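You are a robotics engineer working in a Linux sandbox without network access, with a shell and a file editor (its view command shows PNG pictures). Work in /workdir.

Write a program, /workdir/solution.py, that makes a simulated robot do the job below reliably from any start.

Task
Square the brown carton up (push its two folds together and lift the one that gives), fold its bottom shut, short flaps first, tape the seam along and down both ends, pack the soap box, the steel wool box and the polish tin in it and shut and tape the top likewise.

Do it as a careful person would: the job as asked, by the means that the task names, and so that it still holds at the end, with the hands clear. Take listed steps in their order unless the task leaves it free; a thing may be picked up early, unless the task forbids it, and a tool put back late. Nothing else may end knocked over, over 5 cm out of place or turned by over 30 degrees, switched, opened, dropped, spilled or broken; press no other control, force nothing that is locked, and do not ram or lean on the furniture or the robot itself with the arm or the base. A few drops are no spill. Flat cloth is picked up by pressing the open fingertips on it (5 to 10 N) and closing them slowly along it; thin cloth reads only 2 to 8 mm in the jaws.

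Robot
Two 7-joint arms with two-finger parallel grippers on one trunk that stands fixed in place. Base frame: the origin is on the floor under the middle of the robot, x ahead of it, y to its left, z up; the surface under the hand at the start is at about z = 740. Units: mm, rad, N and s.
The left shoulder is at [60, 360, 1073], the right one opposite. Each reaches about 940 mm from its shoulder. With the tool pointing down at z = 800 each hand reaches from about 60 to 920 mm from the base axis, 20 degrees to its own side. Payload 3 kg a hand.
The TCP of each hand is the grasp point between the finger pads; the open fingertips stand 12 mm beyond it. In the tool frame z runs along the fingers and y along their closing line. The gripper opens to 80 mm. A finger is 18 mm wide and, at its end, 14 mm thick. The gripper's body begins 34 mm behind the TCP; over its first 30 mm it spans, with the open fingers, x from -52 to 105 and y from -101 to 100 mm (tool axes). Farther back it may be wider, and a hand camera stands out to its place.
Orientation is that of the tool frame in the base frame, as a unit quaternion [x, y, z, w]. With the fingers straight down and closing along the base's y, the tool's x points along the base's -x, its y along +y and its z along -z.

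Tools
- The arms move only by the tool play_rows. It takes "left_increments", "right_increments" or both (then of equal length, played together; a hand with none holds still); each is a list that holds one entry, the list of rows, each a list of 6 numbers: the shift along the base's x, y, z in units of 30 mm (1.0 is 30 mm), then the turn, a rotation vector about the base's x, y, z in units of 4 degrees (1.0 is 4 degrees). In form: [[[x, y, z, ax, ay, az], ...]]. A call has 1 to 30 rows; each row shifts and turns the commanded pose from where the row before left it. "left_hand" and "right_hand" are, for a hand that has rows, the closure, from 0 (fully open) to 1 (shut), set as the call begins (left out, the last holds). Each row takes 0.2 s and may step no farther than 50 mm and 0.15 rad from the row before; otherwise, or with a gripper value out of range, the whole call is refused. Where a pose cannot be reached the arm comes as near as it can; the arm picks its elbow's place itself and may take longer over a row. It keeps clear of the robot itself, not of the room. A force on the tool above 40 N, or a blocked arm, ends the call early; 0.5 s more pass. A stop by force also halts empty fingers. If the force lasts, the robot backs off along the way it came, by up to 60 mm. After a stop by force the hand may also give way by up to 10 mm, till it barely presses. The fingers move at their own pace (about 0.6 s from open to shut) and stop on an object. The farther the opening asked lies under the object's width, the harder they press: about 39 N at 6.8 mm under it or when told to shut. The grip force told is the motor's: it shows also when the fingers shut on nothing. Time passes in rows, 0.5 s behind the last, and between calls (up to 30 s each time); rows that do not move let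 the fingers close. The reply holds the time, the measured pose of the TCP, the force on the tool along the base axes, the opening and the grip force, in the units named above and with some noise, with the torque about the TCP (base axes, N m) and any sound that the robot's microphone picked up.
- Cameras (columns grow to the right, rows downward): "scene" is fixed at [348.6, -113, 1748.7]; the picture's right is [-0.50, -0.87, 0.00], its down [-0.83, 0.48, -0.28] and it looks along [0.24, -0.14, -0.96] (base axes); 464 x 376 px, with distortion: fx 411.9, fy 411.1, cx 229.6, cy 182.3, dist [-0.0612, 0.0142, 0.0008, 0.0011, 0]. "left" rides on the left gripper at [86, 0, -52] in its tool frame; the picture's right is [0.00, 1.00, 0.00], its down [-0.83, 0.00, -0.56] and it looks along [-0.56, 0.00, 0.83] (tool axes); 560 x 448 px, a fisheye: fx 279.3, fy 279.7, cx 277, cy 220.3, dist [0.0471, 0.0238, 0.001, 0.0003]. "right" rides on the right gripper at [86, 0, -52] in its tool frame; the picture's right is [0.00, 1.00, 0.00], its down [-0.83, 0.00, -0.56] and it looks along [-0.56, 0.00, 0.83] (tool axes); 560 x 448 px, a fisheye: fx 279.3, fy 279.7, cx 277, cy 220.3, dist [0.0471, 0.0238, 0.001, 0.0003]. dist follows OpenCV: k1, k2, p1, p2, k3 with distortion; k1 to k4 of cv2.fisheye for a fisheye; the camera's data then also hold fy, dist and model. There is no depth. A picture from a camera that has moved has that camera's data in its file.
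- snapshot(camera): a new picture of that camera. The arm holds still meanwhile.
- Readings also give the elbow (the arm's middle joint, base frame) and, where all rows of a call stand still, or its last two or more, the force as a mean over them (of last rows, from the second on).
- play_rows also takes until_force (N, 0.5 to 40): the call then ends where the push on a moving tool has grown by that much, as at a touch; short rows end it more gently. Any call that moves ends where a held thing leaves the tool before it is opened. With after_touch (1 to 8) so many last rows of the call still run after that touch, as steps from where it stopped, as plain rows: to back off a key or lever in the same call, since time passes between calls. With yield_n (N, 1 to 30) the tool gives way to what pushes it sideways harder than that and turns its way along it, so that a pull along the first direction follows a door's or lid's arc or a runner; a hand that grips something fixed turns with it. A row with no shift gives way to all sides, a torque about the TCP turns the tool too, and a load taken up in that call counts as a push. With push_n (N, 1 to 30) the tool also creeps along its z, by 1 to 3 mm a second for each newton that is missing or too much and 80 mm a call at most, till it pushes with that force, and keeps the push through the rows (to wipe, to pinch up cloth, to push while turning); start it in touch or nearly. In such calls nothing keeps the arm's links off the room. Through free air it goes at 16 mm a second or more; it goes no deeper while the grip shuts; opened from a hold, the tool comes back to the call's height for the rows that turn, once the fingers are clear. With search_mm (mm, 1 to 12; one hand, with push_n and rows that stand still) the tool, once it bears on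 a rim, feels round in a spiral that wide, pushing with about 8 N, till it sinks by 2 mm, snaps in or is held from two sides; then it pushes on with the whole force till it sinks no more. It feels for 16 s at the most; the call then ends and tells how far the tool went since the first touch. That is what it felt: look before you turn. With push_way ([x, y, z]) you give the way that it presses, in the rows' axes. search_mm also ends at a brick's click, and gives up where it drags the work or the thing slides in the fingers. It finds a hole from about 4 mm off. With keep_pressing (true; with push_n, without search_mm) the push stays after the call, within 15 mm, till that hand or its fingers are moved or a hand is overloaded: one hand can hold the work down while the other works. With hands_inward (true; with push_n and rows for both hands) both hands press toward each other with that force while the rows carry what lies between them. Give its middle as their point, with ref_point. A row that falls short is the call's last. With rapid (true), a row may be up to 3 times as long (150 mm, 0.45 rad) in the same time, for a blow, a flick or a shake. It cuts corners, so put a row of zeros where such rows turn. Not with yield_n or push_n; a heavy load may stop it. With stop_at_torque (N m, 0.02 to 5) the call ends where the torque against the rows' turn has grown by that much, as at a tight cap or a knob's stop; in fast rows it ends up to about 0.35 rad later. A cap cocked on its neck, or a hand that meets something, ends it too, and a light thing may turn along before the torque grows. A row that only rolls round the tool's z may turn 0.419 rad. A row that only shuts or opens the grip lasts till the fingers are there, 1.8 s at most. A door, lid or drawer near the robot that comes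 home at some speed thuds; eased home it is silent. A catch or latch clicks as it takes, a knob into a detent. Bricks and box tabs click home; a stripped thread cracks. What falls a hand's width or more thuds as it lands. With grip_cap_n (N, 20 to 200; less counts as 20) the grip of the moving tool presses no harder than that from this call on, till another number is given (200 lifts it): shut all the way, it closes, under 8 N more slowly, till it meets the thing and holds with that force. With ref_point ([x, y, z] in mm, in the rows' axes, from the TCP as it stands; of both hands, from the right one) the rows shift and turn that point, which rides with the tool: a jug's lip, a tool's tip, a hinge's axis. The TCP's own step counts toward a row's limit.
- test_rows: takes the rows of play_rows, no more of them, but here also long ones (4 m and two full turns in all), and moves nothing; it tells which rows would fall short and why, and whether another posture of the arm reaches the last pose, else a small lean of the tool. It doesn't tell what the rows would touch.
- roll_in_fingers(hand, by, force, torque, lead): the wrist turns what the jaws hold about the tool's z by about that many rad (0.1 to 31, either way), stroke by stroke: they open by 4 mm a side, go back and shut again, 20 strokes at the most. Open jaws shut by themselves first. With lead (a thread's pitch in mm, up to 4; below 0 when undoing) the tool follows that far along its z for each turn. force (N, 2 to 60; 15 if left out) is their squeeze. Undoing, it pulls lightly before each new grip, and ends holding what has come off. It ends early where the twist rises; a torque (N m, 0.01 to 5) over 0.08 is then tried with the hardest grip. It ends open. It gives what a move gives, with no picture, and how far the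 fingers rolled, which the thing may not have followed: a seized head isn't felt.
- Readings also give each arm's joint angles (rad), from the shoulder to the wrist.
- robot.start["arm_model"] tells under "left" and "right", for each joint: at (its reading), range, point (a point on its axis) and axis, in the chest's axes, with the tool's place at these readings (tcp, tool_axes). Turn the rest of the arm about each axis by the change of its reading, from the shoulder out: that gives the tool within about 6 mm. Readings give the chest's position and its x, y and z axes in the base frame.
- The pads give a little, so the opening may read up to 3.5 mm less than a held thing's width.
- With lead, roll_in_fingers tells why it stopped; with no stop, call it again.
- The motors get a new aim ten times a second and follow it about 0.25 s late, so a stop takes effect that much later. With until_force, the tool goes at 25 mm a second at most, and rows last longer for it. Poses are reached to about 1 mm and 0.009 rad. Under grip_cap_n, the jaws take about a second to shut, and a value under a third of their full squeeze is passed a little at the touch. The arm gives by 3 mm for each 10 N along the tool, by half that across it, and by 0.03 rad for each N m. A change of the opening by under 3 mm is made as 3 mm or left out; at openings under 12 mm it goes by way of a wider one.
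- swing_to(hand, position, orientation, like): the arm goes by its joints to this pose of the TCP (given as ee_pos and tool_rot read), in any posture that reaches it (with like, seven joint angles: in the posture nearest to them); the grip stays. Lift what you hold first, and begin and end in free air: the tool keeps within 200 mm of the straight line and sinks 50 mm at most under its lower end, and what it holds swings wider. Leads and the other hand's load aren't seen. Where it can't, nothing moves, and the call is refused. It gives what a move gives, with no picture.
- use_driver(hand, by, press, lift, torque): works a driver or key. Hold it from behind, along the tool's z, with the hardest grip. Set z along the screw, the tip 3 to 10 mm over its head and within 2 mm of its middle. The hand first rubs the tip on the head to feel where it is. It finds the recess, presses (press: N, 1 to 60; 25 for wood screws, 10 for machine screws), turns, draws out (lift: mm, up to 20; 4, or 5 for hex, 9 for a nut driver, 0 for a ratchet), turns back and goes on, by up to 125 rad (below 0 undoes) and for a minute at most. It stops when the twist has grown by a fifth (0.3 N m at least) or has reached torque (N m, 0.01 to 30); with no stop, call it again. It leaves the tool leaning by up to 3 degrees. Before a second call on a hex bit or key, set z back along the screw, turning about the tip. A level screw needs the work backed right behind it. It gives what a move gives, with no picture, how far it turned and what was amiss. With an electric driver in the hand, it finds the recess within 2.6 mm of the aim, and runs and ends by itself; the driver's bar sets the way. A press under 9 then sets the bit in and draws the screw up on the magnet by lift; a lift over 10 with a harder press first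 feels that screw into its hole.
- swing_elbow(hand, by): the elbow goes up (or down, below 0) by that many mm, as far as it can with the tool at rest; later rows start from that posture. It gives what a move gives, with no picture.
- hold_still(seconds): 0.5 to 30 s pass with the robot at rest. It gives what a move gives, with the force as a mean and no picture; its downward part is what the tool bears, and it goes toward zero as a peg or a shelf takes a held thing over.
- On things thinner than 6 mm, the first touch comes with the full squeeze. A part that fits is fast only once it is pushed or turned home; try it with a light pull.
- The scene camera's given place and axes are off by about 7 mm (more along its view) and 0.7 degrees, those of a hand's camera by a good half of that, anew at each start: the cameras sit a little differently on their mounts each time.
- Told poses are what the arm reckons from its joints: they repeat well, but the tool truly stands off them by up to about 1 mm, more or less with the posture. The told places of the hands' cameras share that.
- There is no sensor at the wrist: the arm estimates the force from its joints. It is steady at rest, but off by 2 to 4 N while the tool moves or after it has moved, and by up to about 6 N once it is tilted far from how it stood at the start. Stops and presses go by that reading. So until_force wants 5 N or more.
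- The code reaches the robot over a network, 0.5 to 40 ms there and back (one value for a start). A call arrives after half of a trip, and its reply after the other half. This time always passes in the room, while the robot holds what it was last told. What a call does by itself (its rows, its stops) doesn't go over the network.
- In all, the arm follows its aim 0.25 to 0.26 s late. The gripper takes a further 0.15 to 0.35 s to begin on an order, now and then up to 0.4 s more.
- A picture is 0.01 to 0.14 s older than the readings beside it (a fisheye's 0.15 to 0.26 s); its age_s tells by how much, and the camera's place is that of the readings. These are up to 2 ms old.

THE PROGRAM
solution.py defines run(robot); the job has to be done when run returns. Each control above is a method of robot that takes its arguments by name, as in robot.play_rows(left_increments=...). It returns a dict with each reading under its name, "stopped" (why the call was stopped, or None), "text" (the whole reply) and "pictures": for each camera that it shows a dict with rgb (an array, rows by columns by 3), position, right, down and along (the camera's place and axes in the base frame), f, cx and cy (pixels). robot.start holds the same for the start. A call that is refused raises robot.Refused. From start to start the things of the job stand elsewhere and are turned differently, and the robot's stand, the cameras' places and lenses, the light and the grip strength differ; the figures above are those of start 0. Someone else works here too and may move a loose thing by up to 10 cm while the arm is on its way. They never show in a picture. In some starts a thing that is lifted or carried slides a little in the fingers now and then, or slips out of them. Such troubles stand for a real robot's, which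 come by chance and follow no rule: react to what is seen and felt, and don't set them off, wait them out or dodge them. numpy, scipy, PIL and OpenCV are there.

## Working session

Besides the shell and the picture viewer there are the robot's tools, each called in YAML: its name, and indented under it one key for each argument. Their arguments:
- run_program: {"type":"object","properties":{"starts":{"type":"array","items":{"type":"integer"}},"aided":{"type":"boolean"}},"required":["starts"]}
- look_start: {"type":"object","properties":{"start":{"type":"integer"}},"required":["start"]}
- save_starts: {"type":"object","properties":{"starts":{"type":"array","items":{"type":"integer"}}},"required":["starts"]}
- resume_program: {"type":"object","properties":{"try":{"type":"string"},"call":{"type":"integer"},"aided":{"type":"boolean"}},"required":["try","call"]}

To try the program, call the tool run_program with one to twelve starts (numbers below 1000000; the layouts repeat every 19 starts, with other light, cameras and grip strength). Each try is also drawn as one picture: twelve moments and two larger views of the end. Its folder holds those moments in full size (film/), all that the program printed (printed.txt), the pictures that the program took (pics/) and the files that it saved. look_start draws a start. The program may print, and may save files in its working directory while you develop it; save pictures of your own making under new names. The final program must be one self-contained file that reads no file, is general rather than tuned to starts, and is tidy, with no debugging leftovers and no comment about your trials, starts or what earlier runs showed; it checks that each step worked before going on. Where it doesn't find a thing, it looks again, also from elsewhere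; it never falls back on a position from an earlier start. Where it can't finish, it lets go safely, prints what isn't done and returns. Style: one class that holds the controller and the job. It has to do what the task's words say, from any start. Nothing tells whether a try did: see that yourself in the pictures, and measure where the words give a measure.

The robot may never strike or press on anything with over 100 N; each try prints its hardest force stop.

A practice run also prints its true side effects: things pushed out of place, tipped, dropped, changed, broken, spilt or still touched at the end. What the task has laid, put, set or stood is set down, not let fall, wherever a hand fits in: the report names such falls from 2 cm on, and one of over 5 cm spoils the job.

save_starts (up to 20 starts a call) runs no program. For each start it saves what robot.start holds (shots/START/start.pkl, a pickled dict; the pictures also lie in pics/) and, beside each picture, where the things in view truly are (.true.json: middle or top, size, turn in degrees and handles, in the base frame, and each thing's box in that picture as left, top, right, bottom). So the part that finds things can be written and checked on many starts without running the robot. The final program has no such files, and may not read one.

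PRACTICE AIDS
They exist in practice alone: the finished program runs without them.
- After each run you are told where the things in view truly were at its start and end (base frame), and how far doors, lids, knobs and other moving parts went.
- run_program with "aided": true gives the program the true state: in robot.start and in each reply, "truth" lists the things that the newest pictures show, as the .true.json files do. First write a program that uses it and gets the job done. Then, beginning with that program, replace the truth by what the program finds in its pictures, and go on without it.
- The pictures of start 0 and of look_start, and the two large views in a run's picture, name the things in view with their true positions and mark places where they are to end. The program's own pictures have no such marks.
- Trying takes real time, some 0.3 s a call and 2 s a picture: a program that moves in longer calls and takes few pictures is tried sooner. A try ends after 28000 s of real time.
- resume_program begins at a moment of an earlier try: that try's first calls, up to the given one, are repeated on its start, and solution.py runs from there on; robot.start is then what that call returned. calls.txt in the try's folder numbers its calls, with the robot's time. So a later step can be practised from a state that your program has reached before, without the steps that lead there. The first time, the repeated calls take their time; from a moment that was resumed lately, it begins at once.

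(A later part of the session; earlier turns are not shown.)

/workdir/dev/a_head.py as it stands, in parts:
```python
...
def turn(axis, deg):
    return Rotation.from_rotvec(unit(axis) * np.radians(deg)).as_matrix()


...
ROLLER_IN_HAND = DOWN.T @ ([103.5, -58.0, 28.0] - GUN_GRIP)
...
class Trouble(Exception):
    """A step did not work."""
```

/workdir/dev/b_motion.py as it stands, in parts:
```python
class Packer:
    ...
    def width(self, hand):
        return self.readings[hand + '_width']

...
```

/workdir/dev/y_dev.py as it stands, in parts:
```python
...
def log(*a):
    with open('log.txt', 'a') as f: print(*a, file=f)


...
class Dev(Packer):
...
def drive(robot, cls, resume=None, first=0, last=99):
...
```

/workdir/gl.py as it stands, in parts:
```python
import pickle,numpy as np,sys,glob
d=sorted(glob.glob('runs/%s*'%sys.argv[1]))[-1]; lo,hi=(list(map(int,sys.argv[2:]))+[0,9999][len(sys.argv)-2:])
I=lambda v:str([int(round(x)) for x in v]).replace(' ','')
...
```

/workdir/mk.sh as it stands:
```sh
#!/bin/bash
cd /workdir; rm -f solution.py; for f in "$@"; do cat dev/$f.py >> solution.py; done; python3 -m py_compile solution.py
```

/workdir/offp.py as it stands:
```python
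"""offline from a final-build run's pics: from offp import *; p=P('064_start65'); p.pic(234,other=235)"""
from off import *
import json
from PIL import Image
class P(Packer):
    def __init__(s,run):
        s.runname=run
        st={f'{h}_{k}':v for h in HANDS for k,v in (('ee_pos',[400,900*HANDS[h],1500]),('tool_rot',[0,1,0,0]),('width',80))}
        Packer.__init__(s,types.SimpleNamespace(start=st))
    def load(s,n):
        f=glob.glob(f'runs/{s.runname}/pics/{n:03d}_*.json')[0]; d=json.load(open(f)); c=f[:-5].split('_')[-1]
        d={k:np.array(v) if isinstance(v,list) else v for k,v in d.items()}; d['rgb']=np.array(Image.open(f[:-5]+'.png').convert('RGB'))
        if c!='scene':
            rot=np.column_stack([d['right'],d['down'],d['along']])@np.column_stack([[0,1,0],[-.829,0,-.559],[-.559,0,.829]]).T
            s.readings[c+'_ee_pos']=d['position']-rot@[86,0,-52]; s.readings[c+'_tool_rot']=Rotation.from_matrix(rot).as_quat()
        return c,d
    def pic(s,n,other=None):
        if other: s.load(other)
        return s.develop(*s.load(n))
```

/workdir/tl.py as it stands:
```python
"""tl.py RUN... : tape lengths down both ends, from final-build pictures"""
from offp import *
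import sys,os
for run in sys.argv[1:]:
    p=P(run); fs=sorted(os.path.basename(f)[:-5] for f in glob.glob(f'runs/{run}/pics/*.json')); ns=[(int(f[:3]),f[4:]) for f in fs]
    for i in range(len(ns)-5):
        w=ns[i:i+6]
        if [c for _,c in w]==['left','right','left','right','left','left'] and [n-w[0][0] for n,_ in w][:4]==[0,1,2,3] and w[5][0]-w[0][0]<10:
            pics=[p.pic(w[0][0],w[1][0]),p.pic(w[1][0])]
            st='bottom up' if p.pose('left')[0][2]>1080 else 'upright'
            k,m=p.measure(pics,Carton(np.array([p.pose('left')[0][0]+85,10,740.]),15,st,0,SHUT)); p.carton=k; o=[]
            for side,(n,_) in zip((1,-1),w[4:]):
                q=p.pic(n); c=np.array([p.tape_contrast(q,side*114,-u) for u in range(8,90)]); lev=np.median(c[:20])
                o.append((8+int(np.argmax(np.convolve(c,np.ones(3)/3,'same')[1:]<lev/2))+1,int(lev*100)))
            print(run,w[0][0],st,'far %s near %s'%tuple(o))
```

```bash
cd /workdir; cat > dev/e5.py <<'E'


class Drops(Dev):
    """practice only: lets the gun go at one random row of each carry"""
    def play(s, path, grip=None, guard=None):
        import sys, random
        fr = sys._getframe(); names = []
        while fr: names.append(fr.f_code.co_name); fr = fr.f_back
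        if s.held.get('right', [0])[0] == 'tape gun' and 'set_down' not in names and 'back_off' not in names and not grip:
            leg = (s.carton.stance, 'back' if 'stow_gun' in names or CUT[0] else 'out')
            for i, st in enumerate(path):
                p, rot = st['right']; r = (p + rot @ ROLLER_IN_HAND - s.carton.centre) @ turn(Z, s.carton.yaw)
                free = r[2] > s.rim + 28 or abs(r[0]) > 132 or r[1] < -100
                near = r[1] > -290 and p[2] > 850
                if free and near and (p + rot @ ROLLER_IN_HAND)[0] > s.edge + 60 and leg not in DONE and len(path) > 4:
                    LEFT.setdefault(leg, RNG.integers(1, 42 if leg[1] == 'out' else 24)); LEFT[leg] -= 1
                    if LEFT[leg] == 0:
                        DONE.add(leg); Dev.play(s, path[:i + 1], grip, guard); log('   gun DROP', leg, r.round(), 'tape' in names)
                        Dev.play(s, [s.aim] * 4, {'right': 30}); Dev.play(s, [s.aim] * 4, {'right': 0})
                        raise Trouble('dropped, width %.0f' % s.width('right'))
        Dev.play(s, path, grip, guard)
        if 'snap' in s.readings['text']: CUT[0] = True
    def take_gun(s):
        CUT[0] = False; Dev.take_gun(s)


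CUT, DONE, LEFT = [False], set(), {}
TRIES = 4


def run(robot):
    global RNG
    start = int(os.getcwd().split('start')[-1].split('_')[0]); RNG = np.random.default_rng(start)
    drive(robot, Dev, last=6) if start < 100 else drive(robot, Drops)
E
./mk.sh $(cat parts) y_dev e5
```

```text
(no output)
```

run_program:
  starts: [86,101,102,103,104,105,106]
  aided: true

```text
start 86: the program ran to its end; ended at 364 s after 186 calls; force stops 0; side effects: none; picture: runs/074_start86/film.png
truly, at the start (base frame, mm): brown carton middle [489.0, -182.0, 742.0], turned -96.0 degrees; soap box middle [697.0, 60.0, 757.0], turned -21.0 degrees; brown carton inside top [444.0, -178.0, 818.0], turned -96.0 degrees; steel wool box middle [422.0, 26.0, 760.0], turned 142.0 degrees; polish tin middle [509.0, 201.0, 756.0], turned -99.0 degrees; brown carton back top flap middle [562.0, -341.0, 751.0], turned to 0.0 degrees (shut 90.0, open 0.0); brown carton back wall middle [473.0, -332.0, 751.0], turned to 178.0 degrees (shut 90.0, open 0.0); brown carton front top flap middle [577.0, -191.0, 742.0], turned to 0.0 degrees (shut 90.0, open 0.0); brown carton left top flap middle [577.0, -156.0, 748.0], turned to 0.0 degrees (shut 90.0, open 0.0); brown carton left wall middle [492.0, -148.0, 748.0], turned to 2.0 degrees (shut 90.0, open 0.0); brown carton back bottom flap middle [385.0, -323.0, 751.0], turned to 0.0 degrees (shut 90.0, open 0.0); orange cloth middle [763.0, 230.0, 766.0], its own corners [[837.0, 193.0, 743.0], [753.0, 278.0, 743.0], [665.0, 285.0, 743.0], [762.0, 106.0, 743.0]], 28% lying open; brown carton left bottom flap middle [408.0, -139.0, 748.0], turned to 0.0 degrees (shut 90.0, open 0.0); brown carton front bottom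 flap middle [400.0, -173.0, 742.0], turned to 0.0 degrees (shut 90.0, open 0.0); red tape gun middle [574.0, -536.0, 769.0], turned 10.0 degrees; carton leaflet middle [888.0, -168.0, 873.0], turned -95.0 degrees
truly, at the end (base frame, mm): brown carton middle [492.0, 84.0, 866.0], turned -165.0 degrees; soap box middle [680.0, 366.0, 757.0], turned 0.0 degrees; brown carton inside top [512.0, 10.0, 911.0], turned -165.0 degrees; steel wool box middle [438.0, 354.0, 760.0], turned 180.0 degrees; polish tin middle [560.0, 354.0, 756.0], turned -59.0 degrees; brown carton right bottom flap middle [441.0, -10.0, 913.0], turned to 90.0 degrees (shut 90.0, open 0.0); brown carton front bottom flap middle [502.0, 47.0, 917.0], turned to 90.3 degrees (shut 90.0, open 0.0); brown carton back bottom flap middle [521.0, -28.0, 917.0], turned to 90.2 degrees (shut 90.0, open 0.0); brown carton right wall middle [404.0, -20.0, 866.0], turned to 89.1 degrees (shut 90.0, open 0.0); brown carton back wall middle [531.0, -65.0, 866.0], turned to 90.9 degrees (shut 90.0, open 0.0); brown carton left bottom flap middle [582.0, 29.0, 913.0], turned to 90.0 degrees (shut 90.0, open 0.0); brown carton front top flap middle [492.0, 83.0, 778.0], turned to 1.0 degrees (shut 90.0, open 0.0); brown carton right top flap middle [404.0, -20.0, 782.0], turned to -0.0 degrees (shut 90.0, open 0.0); brown carton back top flap middle [531.0, -64.0, 778.0], turned to 0.8 degrees (shut 90.0, open 0.0)
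truly, parts that move: brown carton back top flap turns from 90 (shut) to 0 (open) degrees: 0 at the start, 0 to 1.7 on the way, 0.8 at the end; brown carton back wall turns from 90 (shut) to 0 (open) degrees: 178 at the start, 45 to 178 on the way, 90.9 at the end; brown carton front top flap turns from 90 (shut) to 0 (open) degrees: 0 at the start, -0.2 to 1 on the way, 1 at the end; brown carton left top flap turns from 90 (shut) to 0 (open) degrees: 0 at the start, 0 to 0 on the way, -0 at the end; brown carton left wall turns from 90 (shut) to 0 (open) degrees: 2 at the start, 2 to 135 on the way, 89.1 at the end; brown carton back bottom flap turns from 90 (shut) to 0 (open) degrees: 0 at the start, 0 to 90.3 on the way, 90.2 at the end; brown carton left bottom flap turns from 90 (shut) to 0 (open) degrees: 0 at the start, 0 to 142.5 on the way, 90 at the end; brown carton front bottom flap turns from 90 (shut) to 0 (open) degrees: 0 at the start, -1.9 to 90.3 on the way, 90.3 at the end

start 101: the program ran to its end; ended at 1195 s after 617 calls; force stops 0; side effects: none; picture: runs/074_start101/film.png
truly, at the start (base frame, mm): brown carton middle [541.0, -51.0, 742.0], turned -111.0 degrees; soap box middle [746.0, 198.0, 757.0], turned -65.0 degrees; brown carton inside top [500.0, -36.0, 818.0], turned -111.0 degrees; steel wool box middle [542.0, 336.0, 760.0], turned 19.0 degrees; polish tin middle [578.0, 176.0, 756.0], turned 75.0 degrees; brown carton back top flap middle [571.0, -223.0, 751.0], turned to 0.0 degrees (shut 90.0, open 0.0); brown carton back wall middle [488.0, -192.0, 751.0], turned to 178.0 degrees (shut 90.0, open 0.0); brown carton front top flap middle [624.0, -83.0, 742.0], turned to 0.0 degrees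 (shut 90.0, open 0.0); brown carton back bottom flap middle [405.0, -160.0, 751.0], turned to 0.0 degrees (shut 90.0, open 0.0); brown carton left top flap middle [633.0, -49.0, 748.0], turned to 0.0 degrees (shut 90.0, open 0.0); brown carton left wall middle [554.0, -19.0, 748.0], turned to 2.0 degrees (shut 90.0, open 0.0); red tape gun middle [624.0, -386.0, 769.0], turned 10.0 degrees; brown carton front bottom flap middle [458.0, -20.0, 742.0], turned to 0.0 degrees (shut 90.0, open 0.0); brown carton left bottom flap middle [474.0, 11.0, 748.0], turned to 0.0 degrees (shut 90.0, open 0.0)
truly, at the end (base frame, mm): brown carton middle [498.0, 68.0, 866.0], turned -169.0 degrees; soap box middle [572.0, 463.0, 757.0], turned 0.0 degrees; brown carton inside top [513.0, -7.0, 911.0], turned -169.0 degrees; steel wool box middle [449.0, 542.0, 760.0], turned 0.0 degrees; polish tin middle [454.0, 423.0, 756.0], turned 114.0 degrees; brown carton back bottom flap middle [521.0, -53.0, 940.0], turned to 53.2 degrees (shut 90.0, open 0.0); brown carton front bottom flap middle [504.0, 38.0, 940.0], turned to 53.1 degrees (shut 90.0, open 0.0); brown carton right bottom flap middle [440.0, -22.0, 915.0], turned to 87.4 degrees (shut 90.0, open 0.0); brown carton right wall middle [403.0, -29.0, 866.0], turned to 89.6 degrees (shut 90.0, open 0.0); brown carton back wall middle [527.0, -83.0, 866.0], turned to 90.4 degrees (shut 90.0, open 0.0); brown carton left bottom flap middle [585.0, 7.0, 915.0], turned to 87.4 degrees (shut 90.0, open 0.0); brown carton right top flap middle [403.0, -29.0, 782.0], turned to -0.0 degrees (shut 90.0, open 0.0); brown carton front top flap middle [498.0, 68.0, 778.0], turned to 1.1 degrees (shut 90.0, open 0.0); brown carton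 back top flap middle [527.0, -81.0, 778.0], turned to 2.1 degrees (shut 90.0, open 0.0); red tape gun middle [703.0, -101.0, 789.0], turned -179.0 degrees
truly, parts that move: brown carton back top flap turns from 90 (shut) to 0 (open) degrees: 0 at the start, -0.6 to 3.4 on the way, 2.1 at the end; brown carton back wall turns from 90 (shut) to 0 (open) degrees: 178 at the start, 45 to 178 on the way, 90.4 at the end; brown carton front top flap turns from 90 (shut) to 0 (open) degrees: 0 at the start, -0.1 to 1.3 on the way, 1.1 at the end; brown carton back bottom flap turns from 90 (shut) to 0 (open) degrees: 0 at the start, 0 to 90.3 on the way, 53.2 at the end; brown carton left top flap turns from 90 (shut) to 0 (open) degrees: 0 at the start, 0 to 0 on the way, -0 at the end; brown carton left wall turns from 90 (shut) to 0 (open) degrees: 2 at the start, 2 to 135 on the way, 89.8 at the end; brown carton front bottom flap turns from 90 (shut) to 0 (open) degrees: 0 at the start, -1.9 to 90.3 on the way, 53.1 at the end; brown carton left bottom flap turns from 90 (shut) to 0 (open) degrees: 0 at the start, 0 to 142.4 on the way, 87.4 at the end

start 102: the program ran to its end; ended at 700 s after 467 calls; force stops 0; side effects: none; picture: runs/074_start102/film.png
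truly, at the start (base frame, mm): brown carton middle [596.0, -46.0, 742.0], turned -65.0 degrees; soap box middle [791.0, 126.0, 757.0], turned 63.0 degrees; brown carton inside top [556.0, -64.0, 818.0], turned -65.0 degrees; steel wool box middle [671.0, 261.0, 760.0], turned -85.0 degrees; polish tin middle [499.0, 141.0, 756.0], turned 133.0 degrees; brown carton front bottom flap middle [516.0, -83.0, 742.0], turned to 0.0 degrees (shut 90.0, open 0.0); brown carton left bottom flap middle [504.0, -49.0, 748.0], turned to 0.0 degrees (shut 90.0, open 0.0); brown carton back bottom flap middle [578.0, -219.0, 751.0], turned to 0.0 degrees (shut 90.0, open 0.0); brown carton left wall middle [581.0, -14.0, 748.0], turned to 2.0 degrees (shut 90.0, open 0.0); brown carton back wall middle [659.0, -182.0, 751.0], turned to 178.0 degrees (shut 90.0, open 0.0); brown carton left top flap middle [659.0, 22.0, 748.0], turned to 0.0 degrees (shut 90.0, open 0.0); brown carton front top flap middle [677.0, -8.0, 742.0], turned to 0.0 degrees (shut 90.0, open 0.0); brown carton back top flap middle [740.0, -144.0, 751.0], turned to 0.0 degrees (shut 90.0, open 0.0); red tape gun middle [674.0, -386.0, 769.0], turned 10.0 degrees
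truly, at the end (base frame, mm): brown carton middle [522.0, 87.0, 866.0], turned -169.0 degrees; soap box middle [629.0, 407.0, 757.0], turned -179.0 degrees; brown carton inside top [537.0, 11.0, 911.0], turned -169.0 degrees; steel wool box middle [511.0, 526.0, 760.0], turned 1.0 degrees; polish tin middle [504.0, 406.0, 756.0], turned 172.0 degrees; brown carton front bottom flap middle [528.0, 57.0, 940.0], turned to 53.3 degrees (shut 90.0, open 0.0); brown carton back bottom flap middle [546.0, -34.0, 940.0], turned to 53.3 degrees (shut 90.0, open 0.0); brown carton right bottom flap middle [464.0, -2.0, 915.0], turned to 87.5 degrees (shut 90.0, open 0.0); brown carton back wall middle [552.0, -64.0, 866.0], turned to 89.7 degrees (shut 90.0, open 0.0); brown carton right wall middle [427.0, -10.0, 866.0], turned to 90.3 degrees (shut 90.0, open 0.0); brown carton left bottom flap middle [609.0, 25.0, 915.0], turned to 87.6 degrees (shut 90.0, open 0.0); brown carton left wall middle [647.0, 32.0, 866.0], turned to 90.3 degrees (shut 90.0, open 0.0); brown carton front top flap middle [522.0, 86.0, 778.0], turned to 1.3 degrees (shut 90.0, open 0.0); brown carton back top flap middle [552.0, -64.0, 778.0], turned to 0.3 degrees (shut 90.0, open 0.0); brown carton right top flap middle [427.0, -9.0, 782.0], turned to 0.0 degrees (shut 90.0, open 0.0)
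truly, parts that move: brown carton front bottom flap turns from 90 (shut) to 0 (open) degrees: 0 at the start, -1.9 to 90.4 on the way, 53.3 at the end; brown carton left bottom flap turns from 90 (shut) to 0 (open) degrees: 0 at the start, 0 to 144.6 on the way, 87.6 at the end; brown carton back bottom flap turns from 90 (shut) to 0 (open) degrees: 0 at the start, 0 to 90.4 on the way, 53.3 at the end; brown carton left wall turns from 90 (shut) to 0 (open) degrees: 2 at the start, 2 to 135 on the way, 90.3 at the end; brown carton back wall turns from 90 (shut) to 0 (open) degrees: 178 at the start, 45 to 178 on the way, 89.7 at the end; brown carton left top flap turns from 90 (shut) to 0 (open) degrees: 0 at the start, -0.6 to 0 on the way, -0.2 at the end; brown carton front top flap turns from 90 (shut) to 0 (open) degrees: 0 at the start, -0.1 to 1.6 on the way, 1.3 at the end; brown carton back top flap turns from 90 (shut) to 0 (open) degrees: 0 at the start, -0.4 to 1.5 on the way, 0.3 at the end

start 103: the program ran to its end; ended at 721 s after 488 calls; force stops 0; side effects: none; picture: runs/074_start103/film.png
truly, at the start (base frame, mm): soap box middle [743.0, 172.0, 757.0], turned 71.0 degrees; brown carton inside top [592.0, -24.0, 818.0], turned -107.0 degrees; steel wool box middle [650.0, 286.0, 760.0], turned 14.0 degrees; polish tin middle [490.0, 176.0, 756.0], turned 151.0 degrees; brown carton back wall middle [589.0, -181.0, 751.0], turned to 178.0 degrees (shut 90.0, open 0.0); brown carton back bottom flap middle [505.0, -154.0, 751.0], turned to 0.0 degrees (shut 90.0, open 0.0); brown carton back top flap middle [674.0, -207.0, 751.0], turned to 0.0 degrees (shut 90.0, open 0.0); brown carton front bottom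 flap middle [550.0, -11.0, 742.0], turned to 0.0 degrees (shut 90.0, open 0.0); brown carton left wall middle [645.0, -4.0, 748.0], turned to 2.0 degrees (shut 90.0, open 0.0); brown carton left bottom flap middle [564.0, 21.0, 748.0], turned to 0.0 degrees (shut 90.0, open 0.0); brown carton front top flap middle [719.0, -64.0, 742.0], turned to 0.0 degrees (shut 90.0, open 0.0); brown carton left top flap middle [726.0, -29.0, 748.0], turned to 0.0 degrees (shut 90.0, open 0.0); red tape gun middle [674.0, -386.0, 769.0], turned 10.0 degrees
truly, at the end (base frame, mm): brown carton middle [522.0, 79.0, 866.0], turned -171.0 degrees; soap box middle [627.0, 422.0, 757.0], turned -180.0 degrees; brown carton inside top [535.0, 4.0, 911.0], turned -171.0 degrees; steel wool box middle [507.0, 542.0, 760.0], turned 0.0 degrees; polish tin middle [500.0, 422.0, 756.0], turned -171.0 degrees; brown carton front bottom flap middle [527.0, 49.0, 940.0], turned to 53.2 degrees (shut 90.0, open 0.0); brown carton back bottom flap middle [544.0, -42.0, 940.0], turned to 53.3 degrees (shut 90.0, open 0.0); brown carton right bottom flap middle [463.0, -8.0, 915.0], turned to 87.7 degrees (shut 90.0, open 0.0); brown carton back wall middle [549.0, -72.0, 866.0], turned to 89.4 degrees (shut 90.0, open 0.0); brown carton right wall middle [425.0, -15.0, 866.0], turned to 90.6 degrees (shut 90.0, open 0.0); brown carton left bottom flap middle [608.0, 15.0, 914.0], turned to 88.4 degrees (shut 90.0, open 0.0); brown carton front top flap middle [522.0, 79.0, 778.0], turned to 1.1 degrees (shut 90.0, open 0.0); brown carton back top flap middle [549.0, -72.0, 778.0], turned to 0.2 degrees (shut 90.0, open 0.0); brown carton right top flap middle [425.0, -14.0, 782.0], turned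 to -0.0 degrees (shut 90.0, open 0.0)
truly, parts that move: brown carton back wall turns from 90 (shut) to 0 (open) degrees: 178 at the start, 45 to 178 on the way, 89.4 at the end; brown carton back bottom flap turns from 90 (shut) to 0 (open) degrees: 0 at the start, 0 to 90.3 on the way, 53.3 at the end; brown carton back top flap turns from 90 (shut) to 0 (open) degrees: 0 at the start, -0.4 to 1.4 on the way, 0.2 at the end; brown carton front bottom flap turns from 90 (shut) to 0 (open) degrees: 0 at the start, -1.9 to 90.3 on the way, 53.2 at the end; brown carton left wall turns from 90 (shut) to 0 (open) degrees: 2 at the start, 2 to 135 on the way, 90.6 at the end; brown carton left bottom flap turns from 90 (shut) to 0 (open) degrees: 0 at the start, 0 to 145.8 on the way, 88.4 at the end; brown carton front top flap turns from 90 (shut) to 0 (open) degrees: 0 at the start, -0.2 to 1.3 on the way, 1.1 at the end; brown carton left top flap turns from 90 (shut) to 0 (open) degrees: 0 at the start, 0 to 0.2 on the way, 0.2 at the end

start 104: the program ran to its end; ended at 793 s after 474 calls; force stops 0; side effects: none; picture: runs/074_start104/film.png
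truly, at the start (base frame, mm): brown carton middle [593.0, -142.0, 742.0], turned -113.0 degrees; soap box middle [680.0, 79.0, 757.0], turned -169.0 degrees; brown carton inside top [552.0, -124.0, 818.0], turned -113.0 degrees; steel wool box middle [537.0, 79.0, 760.0], turned 134.0 degrees; polish tin middle [403.0, -63.0, 756.0], turned -105.0 degrees; orange cloth middle [763.0, 230.0, 766.0], its own corners [[837.0, 193.0, 743.0], [753.0, 278.0, 743.0], [665.0, 285.0, 743.0], [762.0, 106.0, 743.0]], 28% lying open; brown carton back bottom flap middle [452.0, -245.0, 751.0], turned to 0.0 degrees (shut 90.0, open 0.0); brown carton back wall middle [534.0, -280.0, 751.0], turned to 178.0 degrees (shut 90.0, open 0.0); brown carton front bottom flap middle [512.0, -107.0, 742.0], turned to 0.0 degrees (shut 90.0, open 0.0); brown carton back top flap middle [616.0, -315.0, 751.0], turned to 0.0 degrees (shut 90.0, open 0.0); brown carton left bottom flap middle [529.0, -76.0, 748.0], turned to 0.0 degrees (shut 90.0, open 0.0); brown carton left wall middle [607.0, -110.0, 748.0], turned to 2.0 degrees (shut 90.0, open 0.0); brown carton front top flap middle [675.0, -177.0, 742.0], turned to 0.0 degrees (shut 90.0, open 0.0); brown carton left top flap middle [685.0, -143.0, 748.0], turned to 0.0 degrees (shut 90.0, open 0.0); red tape gun middle [574.0, -536.0, 769.0], turned 10.0 degrees
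truly, at the end (base frame, mm): brown carton middle [490.0, 85.0, 866.0], turned -168.0 degrees; soap box middle [688.0, 370.0, 757.0], turned -180.0 degrees; brown carton inside top [506.0, 10.0, 911.0], turned -168.0 degrees; steel wool box middle [565.0, 354.0, 760.0], turned -180.0 degrees; polish tin middle [438.0, 354.0, 756.0], turned -65.0 degrees; brown carton front bottom flap middle [497.0, 55.0, 940.0], turned to 53.2 degrees (shut 90.0, open 0.0); brown carton back bottom flap middle [516.0, -35.0, 940.0], turned to 53.3 degrees (shut 90.0, open 0.0); brown carton right bottom flap middle [434.0, -5.0, 915.0], turned to 87.2 degrees (shut 90.0, open 0.0); brown carton back wall middle [523.0, -65.0, 866.0], turned to 90.1 degrees (shut 90.0, open 0.0); brown carton right wall middle [397.0, -14.0, 866.0], turned to 89.9 degrees (shut 90.0, open 0.0); brown carton left bottom flap middle [578.0, 26.0, 915.0], turned to 87.2 degrees (shut 90.0, open 0.0); brown carton front top flap middle [490.0, 84.0, 778.0], turned to 1.4 degrees (shut 90.0, open 0.0); brown carton right top flap middle [397.0, -14.0, 782.0], turned to -0.0 degrees (shut 90.0, open 0.0); brown carton back top flap middle [523.0, -65.0, 778.0], turned to 0.3 degrees (shut 90.0, open 0.0)
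truly, parts that move: brown carton back bottom flap turns from 90 (shut) to 0 (open) degrees: 0 at the start, 0 to 90.3 on the way, 53.3 at the end; brown carton back wall turns from 90 (shut) to 0 (open) degrees: 178 at the start, 45 to 178 on the way, 90.1 at the end; brown carton front bottom flap turns from 90 (shut) to 0 (open) degrees: 0 at the start, -1.9 to 90.3 on the way, 53.2 at the end; brown carton back top flap turns from 90 (shut) to 0 (open) degrees: 0 at the start, 0 to 1.5 on the way, 0.3 at the end; brown carton left bottom flap turns from 90 (shut) to 0 (open) degrees: 0 at the start, 0 to 141.9 on the way, 87.2 at the end; brown carton left wall turns from 90 (shut) to 0 (open) degrees: 2 at the start, 2 to 135 on the way, 89.9 at the end; brown carton front top flap turns from 90 (shut) to 0 (open) degrees: 0 at the start, 0 to 1.5 on the way, 1.4 at the end; brown carton left top flap turns from 90 (shut) to 0 (open) degrees: 0 at the start, 0 to 0.5 on the way, 0.3 at the end

start 105: the program ran to its end; ended at 936 s after 597 calls; force stops 0; side effects: none; picture: runs/074_start105/film.png
truly, at the start (base frame, mm): brown carton middle [489.0, -183.0, 742.0], turned -96.0 degrees; soap box middle [697.0, 59.0, 757.0], turned -21.0 degrees; brown carton inside top [444.0, -178.0, 818.0], turned -96.0 degrees; steel wool box middle [422.0, 25.0, 760.0], turned 142.0 degrees; polish tin middle [509.0, 201.0, 756.0], turned -99.0 degrees; orange cloth middle [763.0, 230.0, 766.0], its own corners [[837.0, 193.0, 743.0], [754.0, 277.0, 743.0], [666.0, 285.0, 743.0], [762.0, 106.0, 743.0]], 28% lying open; brown carton back top flap middle [562.0, -341.0, 751.0], turned to 0.0 degrees (shut 90.0, open 0.0); brown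 carton back wall middle [473.0, -332.0, 751.0], turned to 178.0 degrees (shut 90.0, open 0.0); brown carton front top flap middle [577.0, -192.0, 742.0], turned to 0.0 degrees (shut 90.0, open 0.0); red tape gun middle [574.0, -536.0, 769.0], turned 10.0 degrees; brown carton back bottom flap middle [385.0, -323.0, 751.0], turned to 0.0 degrees (shut 90.0, open 0.0); brown carton left top flap middle [577.0, -156.0, 748.0], turned to 0.0 degrees (shut 90.0, open 0.0); brown carton left wall middle [492.0, -148.0, 748.0], turned to 2.0 degrees (shut 90.0, open 0.0); brown carton front bottom flap middle [400.0, -174.0, 742.0], turned to 0.0 degrees (shut 90.0, open 0.0); brown carton left bottom flap middle [408.0, -139.0, 748.0], turned to 0.0 degrees (shut 90.0, open 0.0); carton leaflet middle [888.0, -168.0, 873.0], turned -95.0 degrees
truly, at the end (base frame, mm): brown carton middle [492.0, 83.0, 866.0], turned -169.0 degrees; soap box middle [692.0, 370.0, 757.0], turned 0.0 degrees; brown carton inside top [507.0, 7.0, 911.0], turned -169.0 degrees; steel wool box middle [438.0, 354.0, 760.0], turned -180.0 degrees; polish tin middle [563.0, 353.0, 756.0], turned -59.0 degrees; brown carton front bottom flap middle [498.0, 53.0, 940.0], turned to 53.3 degrees (shut 90.0, open 0.0); brown carton back bottom flap middle [516.0, -38.0, 940.0], turned to 53.2 degrees (shut 90.0, open 0.0); brown carton right bottom flap middle [434.0, -6.0, 915.0], turned to 87.4 degrees (shut 90.0, open 0.0); brown carton back wall middle [521.0, -68.0, 866.0], turned to 89.9 degrees (shut 90.0, open 0.0); brown carton right wall middle [397.0, -14.0, 866.0], turned to 90.1 degrees (shut 90.0, open 0.0); brown carton left bottom flap middle [579.0, 21.0, 915.0], turned to 87.4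 degrees (shut 90.0, open 0.0); brown carton front top flap middle [493.0, 82.0, 778.0], turned to 1.3 degrees (shut 90.0, open 0.0); brown carton right top flap middle [397.0, -13.0, 782.0], turned to -0.0 degrees (shut 90.0, open 0.0); brown carton back top flap middle [521.0, -68.0, 778.0], turned to 0.4 degrees (shut 90.0, open 0.0); red tape gun middle [710.0, -62.0, 789.0], turned -127.0 degrees
truly, parts that move: brown carton back top flap turns from 90 (shut) to 0 (open) degrees: 0 at the start, -0.3 to 1.3 on the way, 0.4 at the end; brown carton back wall turns from 90 (shut) to 0 (open) degrees: 178 at the start, 45 to 178 on the way, 89.9 at the end; brown carton front top flap turns from 90 (shut) to 0 (open) degrees: 0 at the start, -0.2 to 1.3 on the way, 1.3 at the end; brown carton back bottom flap turns from 90 (shut) to 0 (open) degrees: 0 at the start, 0 to 90.3 on the way, 53.2 at the end; brown carton left top flap turns from 90 (shut) to 0 (open) degrees: 0 at the start, 0 to 0 on the way, -0 at the end; brown carton left wall turns from 90 (shut) to 0 (open) degrees: 2 at the start, 2 to 135 on the way, 90.1 at the end; brown carton front bottom flap turns from 90 (shut) to 0 (open) degrees: 0 at the start, -1.9 to 90.3 on the way, 53.3 at the end; brown carton left bottom flap turns from 90 (shut) to 0 (open) degrees: 0 at the start, 0 to 143.5 on the way, 87.4 at the end

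start 106: the program ran to its end; ended at 673 s after 465 calls; force stops 0; side effects: none; picture: runs/074_start106/film.png
truly, at the start (base frame, mm): brown carton middle [660.0, -5.0, 742.0], turned -90.0 degrees; soap box middle [705.0, 173.0, 757.0], turned 142.0 degrees; brown carton inside top [615.0, -5.0, 818.0], turned -90.0 degrees; steel wool box middle [642.0, 293.0, 760.0], turned 139.0 degrees; polish tin middle [545.0, 182.0, 756.0], turned 101.0 degrees; brown carton back wall middle [660.0, -155.0, 751.0], turned to 178.0 degrees (shut 90.0, open 0.0); brown carton back top flap middle [749.0, -155.0, 751.0], turned to 0.0 degrees (shut 90.0, open 0.0); brown carton back bottom flap middle [571.0, -155.0, 751.0], turned to 0.0 degrees (shut 90.0, open 0.0); brown carton front top flap middle [749.0, -5.0, 742.0], turned to 0.0 degrees (shut 90.0, open 0.0); brown carton left wall middle [660.0, 30.0, 748.0], turned to 2.0 degrees (shut 90.0, open 0.0); brown carton front bottom flap middle [571.0, -5.0, 742.0], turned to 0.0 degrees (shut 90.0, open 0.0); brown carton left bottom flap middle [575.0, 30.0, 748.0], turned to 0.0 degrees (shut 90.0, open 0.0); brown carton left top flap middle [745.0, 30.0, 748.0], turned to 0.0 degrees (shut 90.0, open 0.0); red tape gun middle [724.0, -386.0, 769.0], turned 10.0 degrees; carton leaflet middle [989.0, -80.0, 873.0], turned -90.0 degrees
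truly, at the end (base frame, mm): brown carton middle [571.0, 83.0, 866.0], turned -169.0 degrees; soap box middle [678.0, 422.0, 757.0], turned -180.0 degrees; steel wool box middle [559.0, 541.0, 760.0], turned -180.0 degrees; polish tin middle [552.0, 422.0, 756.0], turned 141.0 degrees; brown carton front bottom flap middle [577.0, 53.0, 940.0], turned to 53.2 degrees (shut 90.0, open 0.0); brown carton back bottom flap middle [595.0, -38.0, 940.0], turned to 53.3 degrees (shut 90.0, open 0.0); brown carton right bottom flap middle [513.0, -6.0, 915.0], turned to 87.4 degrees (shut 90.0, open 0.0); brown carton back wall middle [601.0, -68.0, 866.0], turned to 89.8 degrees (shut 90.0, open 0.0); brown carton right wall middle [476.0, -14.0, 866.0], turned to 90.2 degrees (shut 90.0, open 0.0); brown carton left bottom flap middle [658.0, 22.0, 915.0], turned to 87.7 degrees (shut 90.0, open 0.0); brown carton front top flap middle [571.0, 82.0, 778.0], turned to 1.2 degrees (shut 90.0, open 0.0); brown carton right top flap middle [476.0, -13.0, 782.0], turned to 0.0 degrees (shut 90.0, open 0.0); brown carton back top flap middle [601.0, -67.0, 778.0], turned to 0.3 degrees (shut 90.0, open 0.0)
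truly, parts that move: brown carton back wall turns from 90 (shut) to 0 (open) degrees: 178 at the start, 45 to 178 on the way, 89.8 at the end; brown carton back top flap turns from 90 (shut) to 0 (open) degrees: 0 at the start, -0.5 to 1.4 on the way, 0.3 at the end; brown carton back bottom flap turns from 90 (shut) to 0 (open) degrees: 0 at the start, 0 to 90.3 on the way, 53.3 at the end; brown carton front top flap turns from 90 (shut) to 0 (open) degrees: 0 at the start, -0.1 to 1.6 on the way, 1.2 at the end; brown carton left wall turns from 90 (shut) to 0 (open) degrees: 2 at the start, 2 to 135 on the way, 90.1 at the end; brown carton front bottom flap turns from 90 (shut) to 0 (open) degrees: 0 at the start, -1.9 to 90.3 on the way, 53.2 at the end; brown carton left bottom flap turns from 90 (shut) to 0 (open) degrees: 0 at the start, 0 to 144.8 on the way, 87.7 at the end; brown carton left top flap turns from 90 (shut) to 0 (open) degrees: 0 at the start, -0.6 to 0 on the way, -0.3 at the end
```

```bash
cd /workdir; for s in 101 102 103 104 105 106; do echo "# $s"; grep -E "TROUBLE|FAILED|DONE|leant|blocked|REFUSED|  gun " runs/074_start$s/log.txt | cut -c1-125 | uniq | head -8; done; cat sv.py; grep -B3 -A3 felt runs/074_start86/log.txt | cut -c1-90 | head -9; grep -E "found (tape|gun)|handle|contrast" runs/074_start86/log.txt; python3 tl.py 074_start86
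```

```text
# 101
   gun DROP ('bottom up', 'out') [  31. -120.  224.] True
TROUBLE dropped, width 0
   gun [809.4  36.6 764.4] [-82. -55.  17.] true [678.0, -50.0, 789.0] [[756.0, 1.0, 772.0]] -147.0 90
   gun [833.8 -32.7 766.8] [-95. -27.  15.] true [682.0, -71.0, 789.0] [[773.0, -49.0, 772.0]] -166.0 90
   gun [827.6 -37.8 776.8] [-95. -29.  10.] true [684.0, -77.0, 789.0] [[775.0, -52.0, 772.0]] -165.0 90
   gun [835.  -34.9 766.8] [-94. -30.  15.] true [687.0, -80.0, 789.0] [[776.0, -54.0, 772.0]] -163.0 90
TROUBLE the tape gun does not lie right
   gun [837.6 -48.3 768.4] [-96. -25.  15.] true [688.0, -85.0, 789.0] [[779.0, -62.0, 772.0]] -166.0 90
# 102
   gun DROP ('bottom up', 'out') [115.   0. 216.] True
TROUBLE dropped, width 0
TROUBLE the tape gun is nowhere to be seen
FAILED the tape gun is nowhere to be seen
# 103
TROUBLE stopped in row 4 (left hand): the held thing left the tool; the commanded pose is now the measured one
   gun DROP ('bottom up', 'out') [136.  -0. 200.] True
TROUBLE dropped, width 0
TROUBLE the tape gun is nowhere to be seen
FAILED the tape gun is nowhere to be seen
# 104
   gun DROP ('bottom up', 'out') [136.  -0. 177.] True
TROUBLE dropped, width 0
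   gun [867.4  68.6 851.2] [ 52.  74. -43.] true [654.0, 51.0, 1069.0] [[616.0, 41.0, 1156.0]] 15.0 90
TROUBLE a pose was out of reach
   gun [866.1  72.7 851.5] [ 54.  72. -43.] true [654.0, 51.0, 1069.0] [[616.0, 41.0, 1156.0]] 15.0 90
TROUBLE a pose was out of reach
TROUBLE the tape gun is nowhere to be seen
   gun [871.5  84.2 835.6] [ 59.  73. -35.] true [654.0, 51.0, 1069.0] [[616.0, 41.0, 1156.0]] 15.0 90
# 105
   gun DROP ('bottom up', 'out') [  20. -140.  224.] False
TROUBLE dropped, width 0
TROUBLE the tape gun is nowhere to be seen
   gun [804.3 108.9 781.2] [-55. -83.   8.] true [719.0, -10.0, 789.0] [[773.0, 66.0, 772.0]] -125.0 90
   gun [827.8  88.9 770. ] [-66. -73.  14.] true [719.0, -20.0, 789.0] [[786.0, 45.0, 772.0]] -136.0 90
   gun [826.7  89.3 767.4] [-65. -75.  15.] true [720.0, -24.0, 789.0] [[785.0, 43.0, 772.0]] -134.0 90
TROUBLE the tape gun is nowhere to be seen
   gun [803.6  47.9 765.2] [-61. -78.  16.] true [710.0, -76.0, 789.0] [[765.0, 0.0, 772.0]] -126.0 90
# 106
   gun DROP ('bottom up', 'out') [135.   0. 200.] True
TROUBLE dropped, width 0
TROUBLE the tape gun is nowhere to be seen
FAILED the tape gun is nowhere to be seen
#!/usr/bin/env python3
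# sv.py RUN_startS cols scale n_cam ... -> v/a.png
import sys,pickle,glob,numpy as np,cv2
r,n,sc=sys.argv[1],int(sys.argv[2]),float(sys.argv[3]); L=[]
for k in sys.argv[4:]:
    f=glob.glob('runs/%s/snap_%03d_*.pkl'%(r,int(k)))[0]; c,p=list(pickle.load(open(f,'rb'))['pictures'].items())[0]; im=p['rgb'][...,::-1]
    if c!='scene': im=im[::-1,::-1]
    im=cv2.resize(im,(int(560*sc),int(448*sc)),interpolation=cv2.INTER_CUBIC if sc>=0.83 else cv2.INTER_AREA); im=(255*(im/255.)**0.75).astype(np.uint8)
    cv2.putText(im,k+c,(3,14),0,0.5,(0,255,255),1); L.append(im)
while len(L)%n: L.append(L[0]*0)
cv2.imwrite('v/a.png',np.vstack([np.hstack(L[i:i+n]) for i in range(0,len(L),n)]))
seal @145 L F[-1,-1,17] w80 R F[0,-2,-2] w22 | [492,83,866] y-165 t90 B90,90,90,90 T1,0,?,
seal @146 L F[-2,-1,17] w80 R F[0,-2,-2] w22 | [492,83,866] y-165 t90 B90,90,90,90 T1,0,?,
seal @147 L F[-2,-1,17] w80 R F[5,0,-1] w22 | [492,83,866] y-165 t90 B90,90,90,90 T1,0,?,0
   felt [-1.9  1.1]
seal @148 L F[-2,-1,17] w80 R F[5,0,-1] w22 | [492,83,866] y-165 t90 B90,90,90,90 T1,0,?,0
seal @149 L F[-2,-1,17] w80 R F[5,-1,-3] w23 | [492,83,866] y-165 t90 B90,90,90,90 T1,0,?,
   note: heard: rip
--
seal @151 L F[-2,-1,17] w80 R F[0,0,-2] w22 | [492,83,866] y-165 t90 B90,90,90,90 T1,0,?,0
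   found tape roll [ 608.5 -520.1] 15 err [-1.6  1.9] 0.0
   found gun handle [ 491.3 -567. ] 10 err [1.6 0.6] -0.1
   handle 45764 changed 0.000 end row 364
   handle 46474 changed 0.052 end row 380
   found tape roll [ 611.4 -518.5] 15 err [-0.5  2.9] 0.0
   contrast 13 15 15 59 62 62 61 64 70 29 32 36 59 61 69 68 62 61
074_start86 213 bottom up far (40, 14) near (57, 34)
```

```bash
cd /workdir; cat > dv.py <<'E'
"""dv.py RUN : scene picture after each DROP"""
import glob,pickle,sys,re,numpy as np,cv2
L=[]
for d in sorted(glob.glob('runs/%s*'%sys.argv[1])):
    n=0
    for l in open(d+'/log.txt'):
        m=re.search(r'@(\d+) ',l); n=int(m.group(1)) if m else n
        if 'DROP' in l:
            f=[f for f in sorted(glob.glob(d+'/snap_*_scene.pkl'),key=lambda f:int(f.split('_')[-2])) if int(f.split('_')[-2])>n][0]
            im=np.ascontiguousarray(pickle.load(open(f,'rb'))['pictures']['scene']['rgb'][...,::-1]); im=(255*(im/255.)**0.75).astype(np.uint8)
            cv2.putText(im,'%s @%d'%(d[-3:],n),(3,14),0,0.5,(0,255,255),1); L.append(im)
while len(L)%3: L.append(L[0]*0)
cv2.imwrite('v/a.png',np.vstack([np.hstack(L[i:i+3]) for i in range(0,len(L),3)]))
E
python3 dv.py 074
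```

```text
(no output)
```

View /workdir/v/a.png

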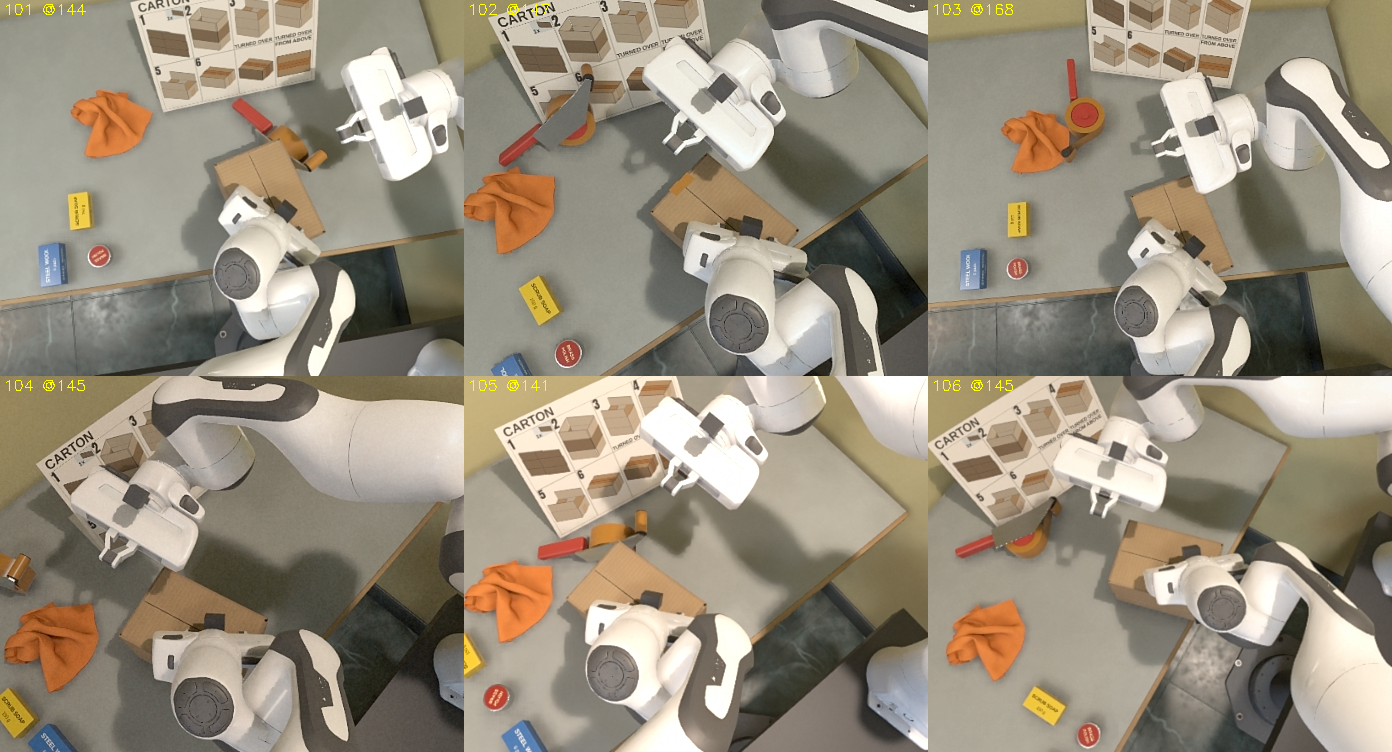

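```bash
cd /workdir; cat > t18.py <<'E'
import pickle,glob,numpy as np
from scipy.spatial.transform import Rotation as R
N=0
for f in sorted(glob.glob('runs/*/rec.pkl')):
    try: rec=pickle.load(open(f,'rb'))
    except Exception: continue
    N+=sum('snap' in o['text'].replace('snapshot','') and 'heard' in o['text'] for *_,o in rec)
    for i,(n,tag,name,k,o) in enumerate(rec):
        if 'left the tool' in (o.get('stopped') or '') and 'right hand' in o['stopped']:
            z=R.from_quat(o['right_tool_rot']).as_matrix()[:,2]
            g=[t for *_,q in rec[i+2:i+22] for t in q.get('truth') or [] if 'gun' in t['name']]
            print(f[5:-8],n,np.round(o['right_ee_pos']).astype(int),'tilt %d'%np.degrees(np.arccos(-z[2])),g and (g[-1]['centre'],g[-1]['yaw'],g[-1]['tilt']))
print('seals',N)
E
python3 t18.py
```

```text
044_start10 366 [ 511 -418 1083] tilt 39 ([310.0, -268.0, 764.0], 24.0, 168)
044_start5 139 [ 557 -556  814] tilt 13 ([640.0, 43.0, 1024.0], 15.0, 90)
045_start13 462 [ 634 -453  886] tilt 29 ([632.0, -451.0, 769.0], 7.0, 0)
045_start6 339 [ 547 -268  924] tilt 36 ([568.0, -301.0, 880.0], 12.0, 32)
045_start6 386 [ 545 -221  972] tilt 53 ([516.0, -110.0, 817.0], -8.0, 90)
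049_start6 425 [ 537 -424  839] tilt 0 []
054_start14 199 [ 538 -412  900] tilt 29 []
056_start14 199 [ 539 -291  900] tilt 30 ([530.0, -318.0, 769.0], 22.0, 0)
057_start48 167 [ 582 -552  901] tilt 29 ([586.0, -586.0, 769.0], 27.0, 0)
057_start50 139 [ 651 -555  808] tilt 11 ([674.0, -535.0, 769.0], 11.0, 0)
057_start50 163 [ 656 -556  818] tilt 15 ([679.0, -542.0, 769.0], 16.0, 0)
065_start65 166 [ 594 -217 1009] tilt 54 ([492.0, -117.0, 767.0], 20.0, 174)
071_start70 139 [ 610 -454  829] tilt 19 ([635.0, -453.0, 769.0], 19.0, 0)
071_start70 382 [ 543 -290  900] tilt 29 ([539.0, -297.0, 769.0], 22.0, 0)
071_start72 139 [ 617 -554  839] tilt 21 ([621.0, -562.0, 769.0], 9.0, 0)
071_start72 185 [ 588 -297  875] tilt 29 ([595.0, -334.0, 769.0], 19.0, 0)
071_start72 213 [ 606 -348  900] tilt 29 ([611.0, -415.0, 769.0], 49.0, 0)
071_start72 242 [ 537 -370  899] tilt 30 ([526.0, -439.0, 769.0], 55.0, 0)
071_start72 486 [ 622 -555  846] tilt 24 ([633.0, -560.0, 769.0], 16.0, 0)
073_start80 521 [ 560 -318  900] tilt 30 ([536.0, -354.0, 769.0], -12.0, 0)
seals 94
```

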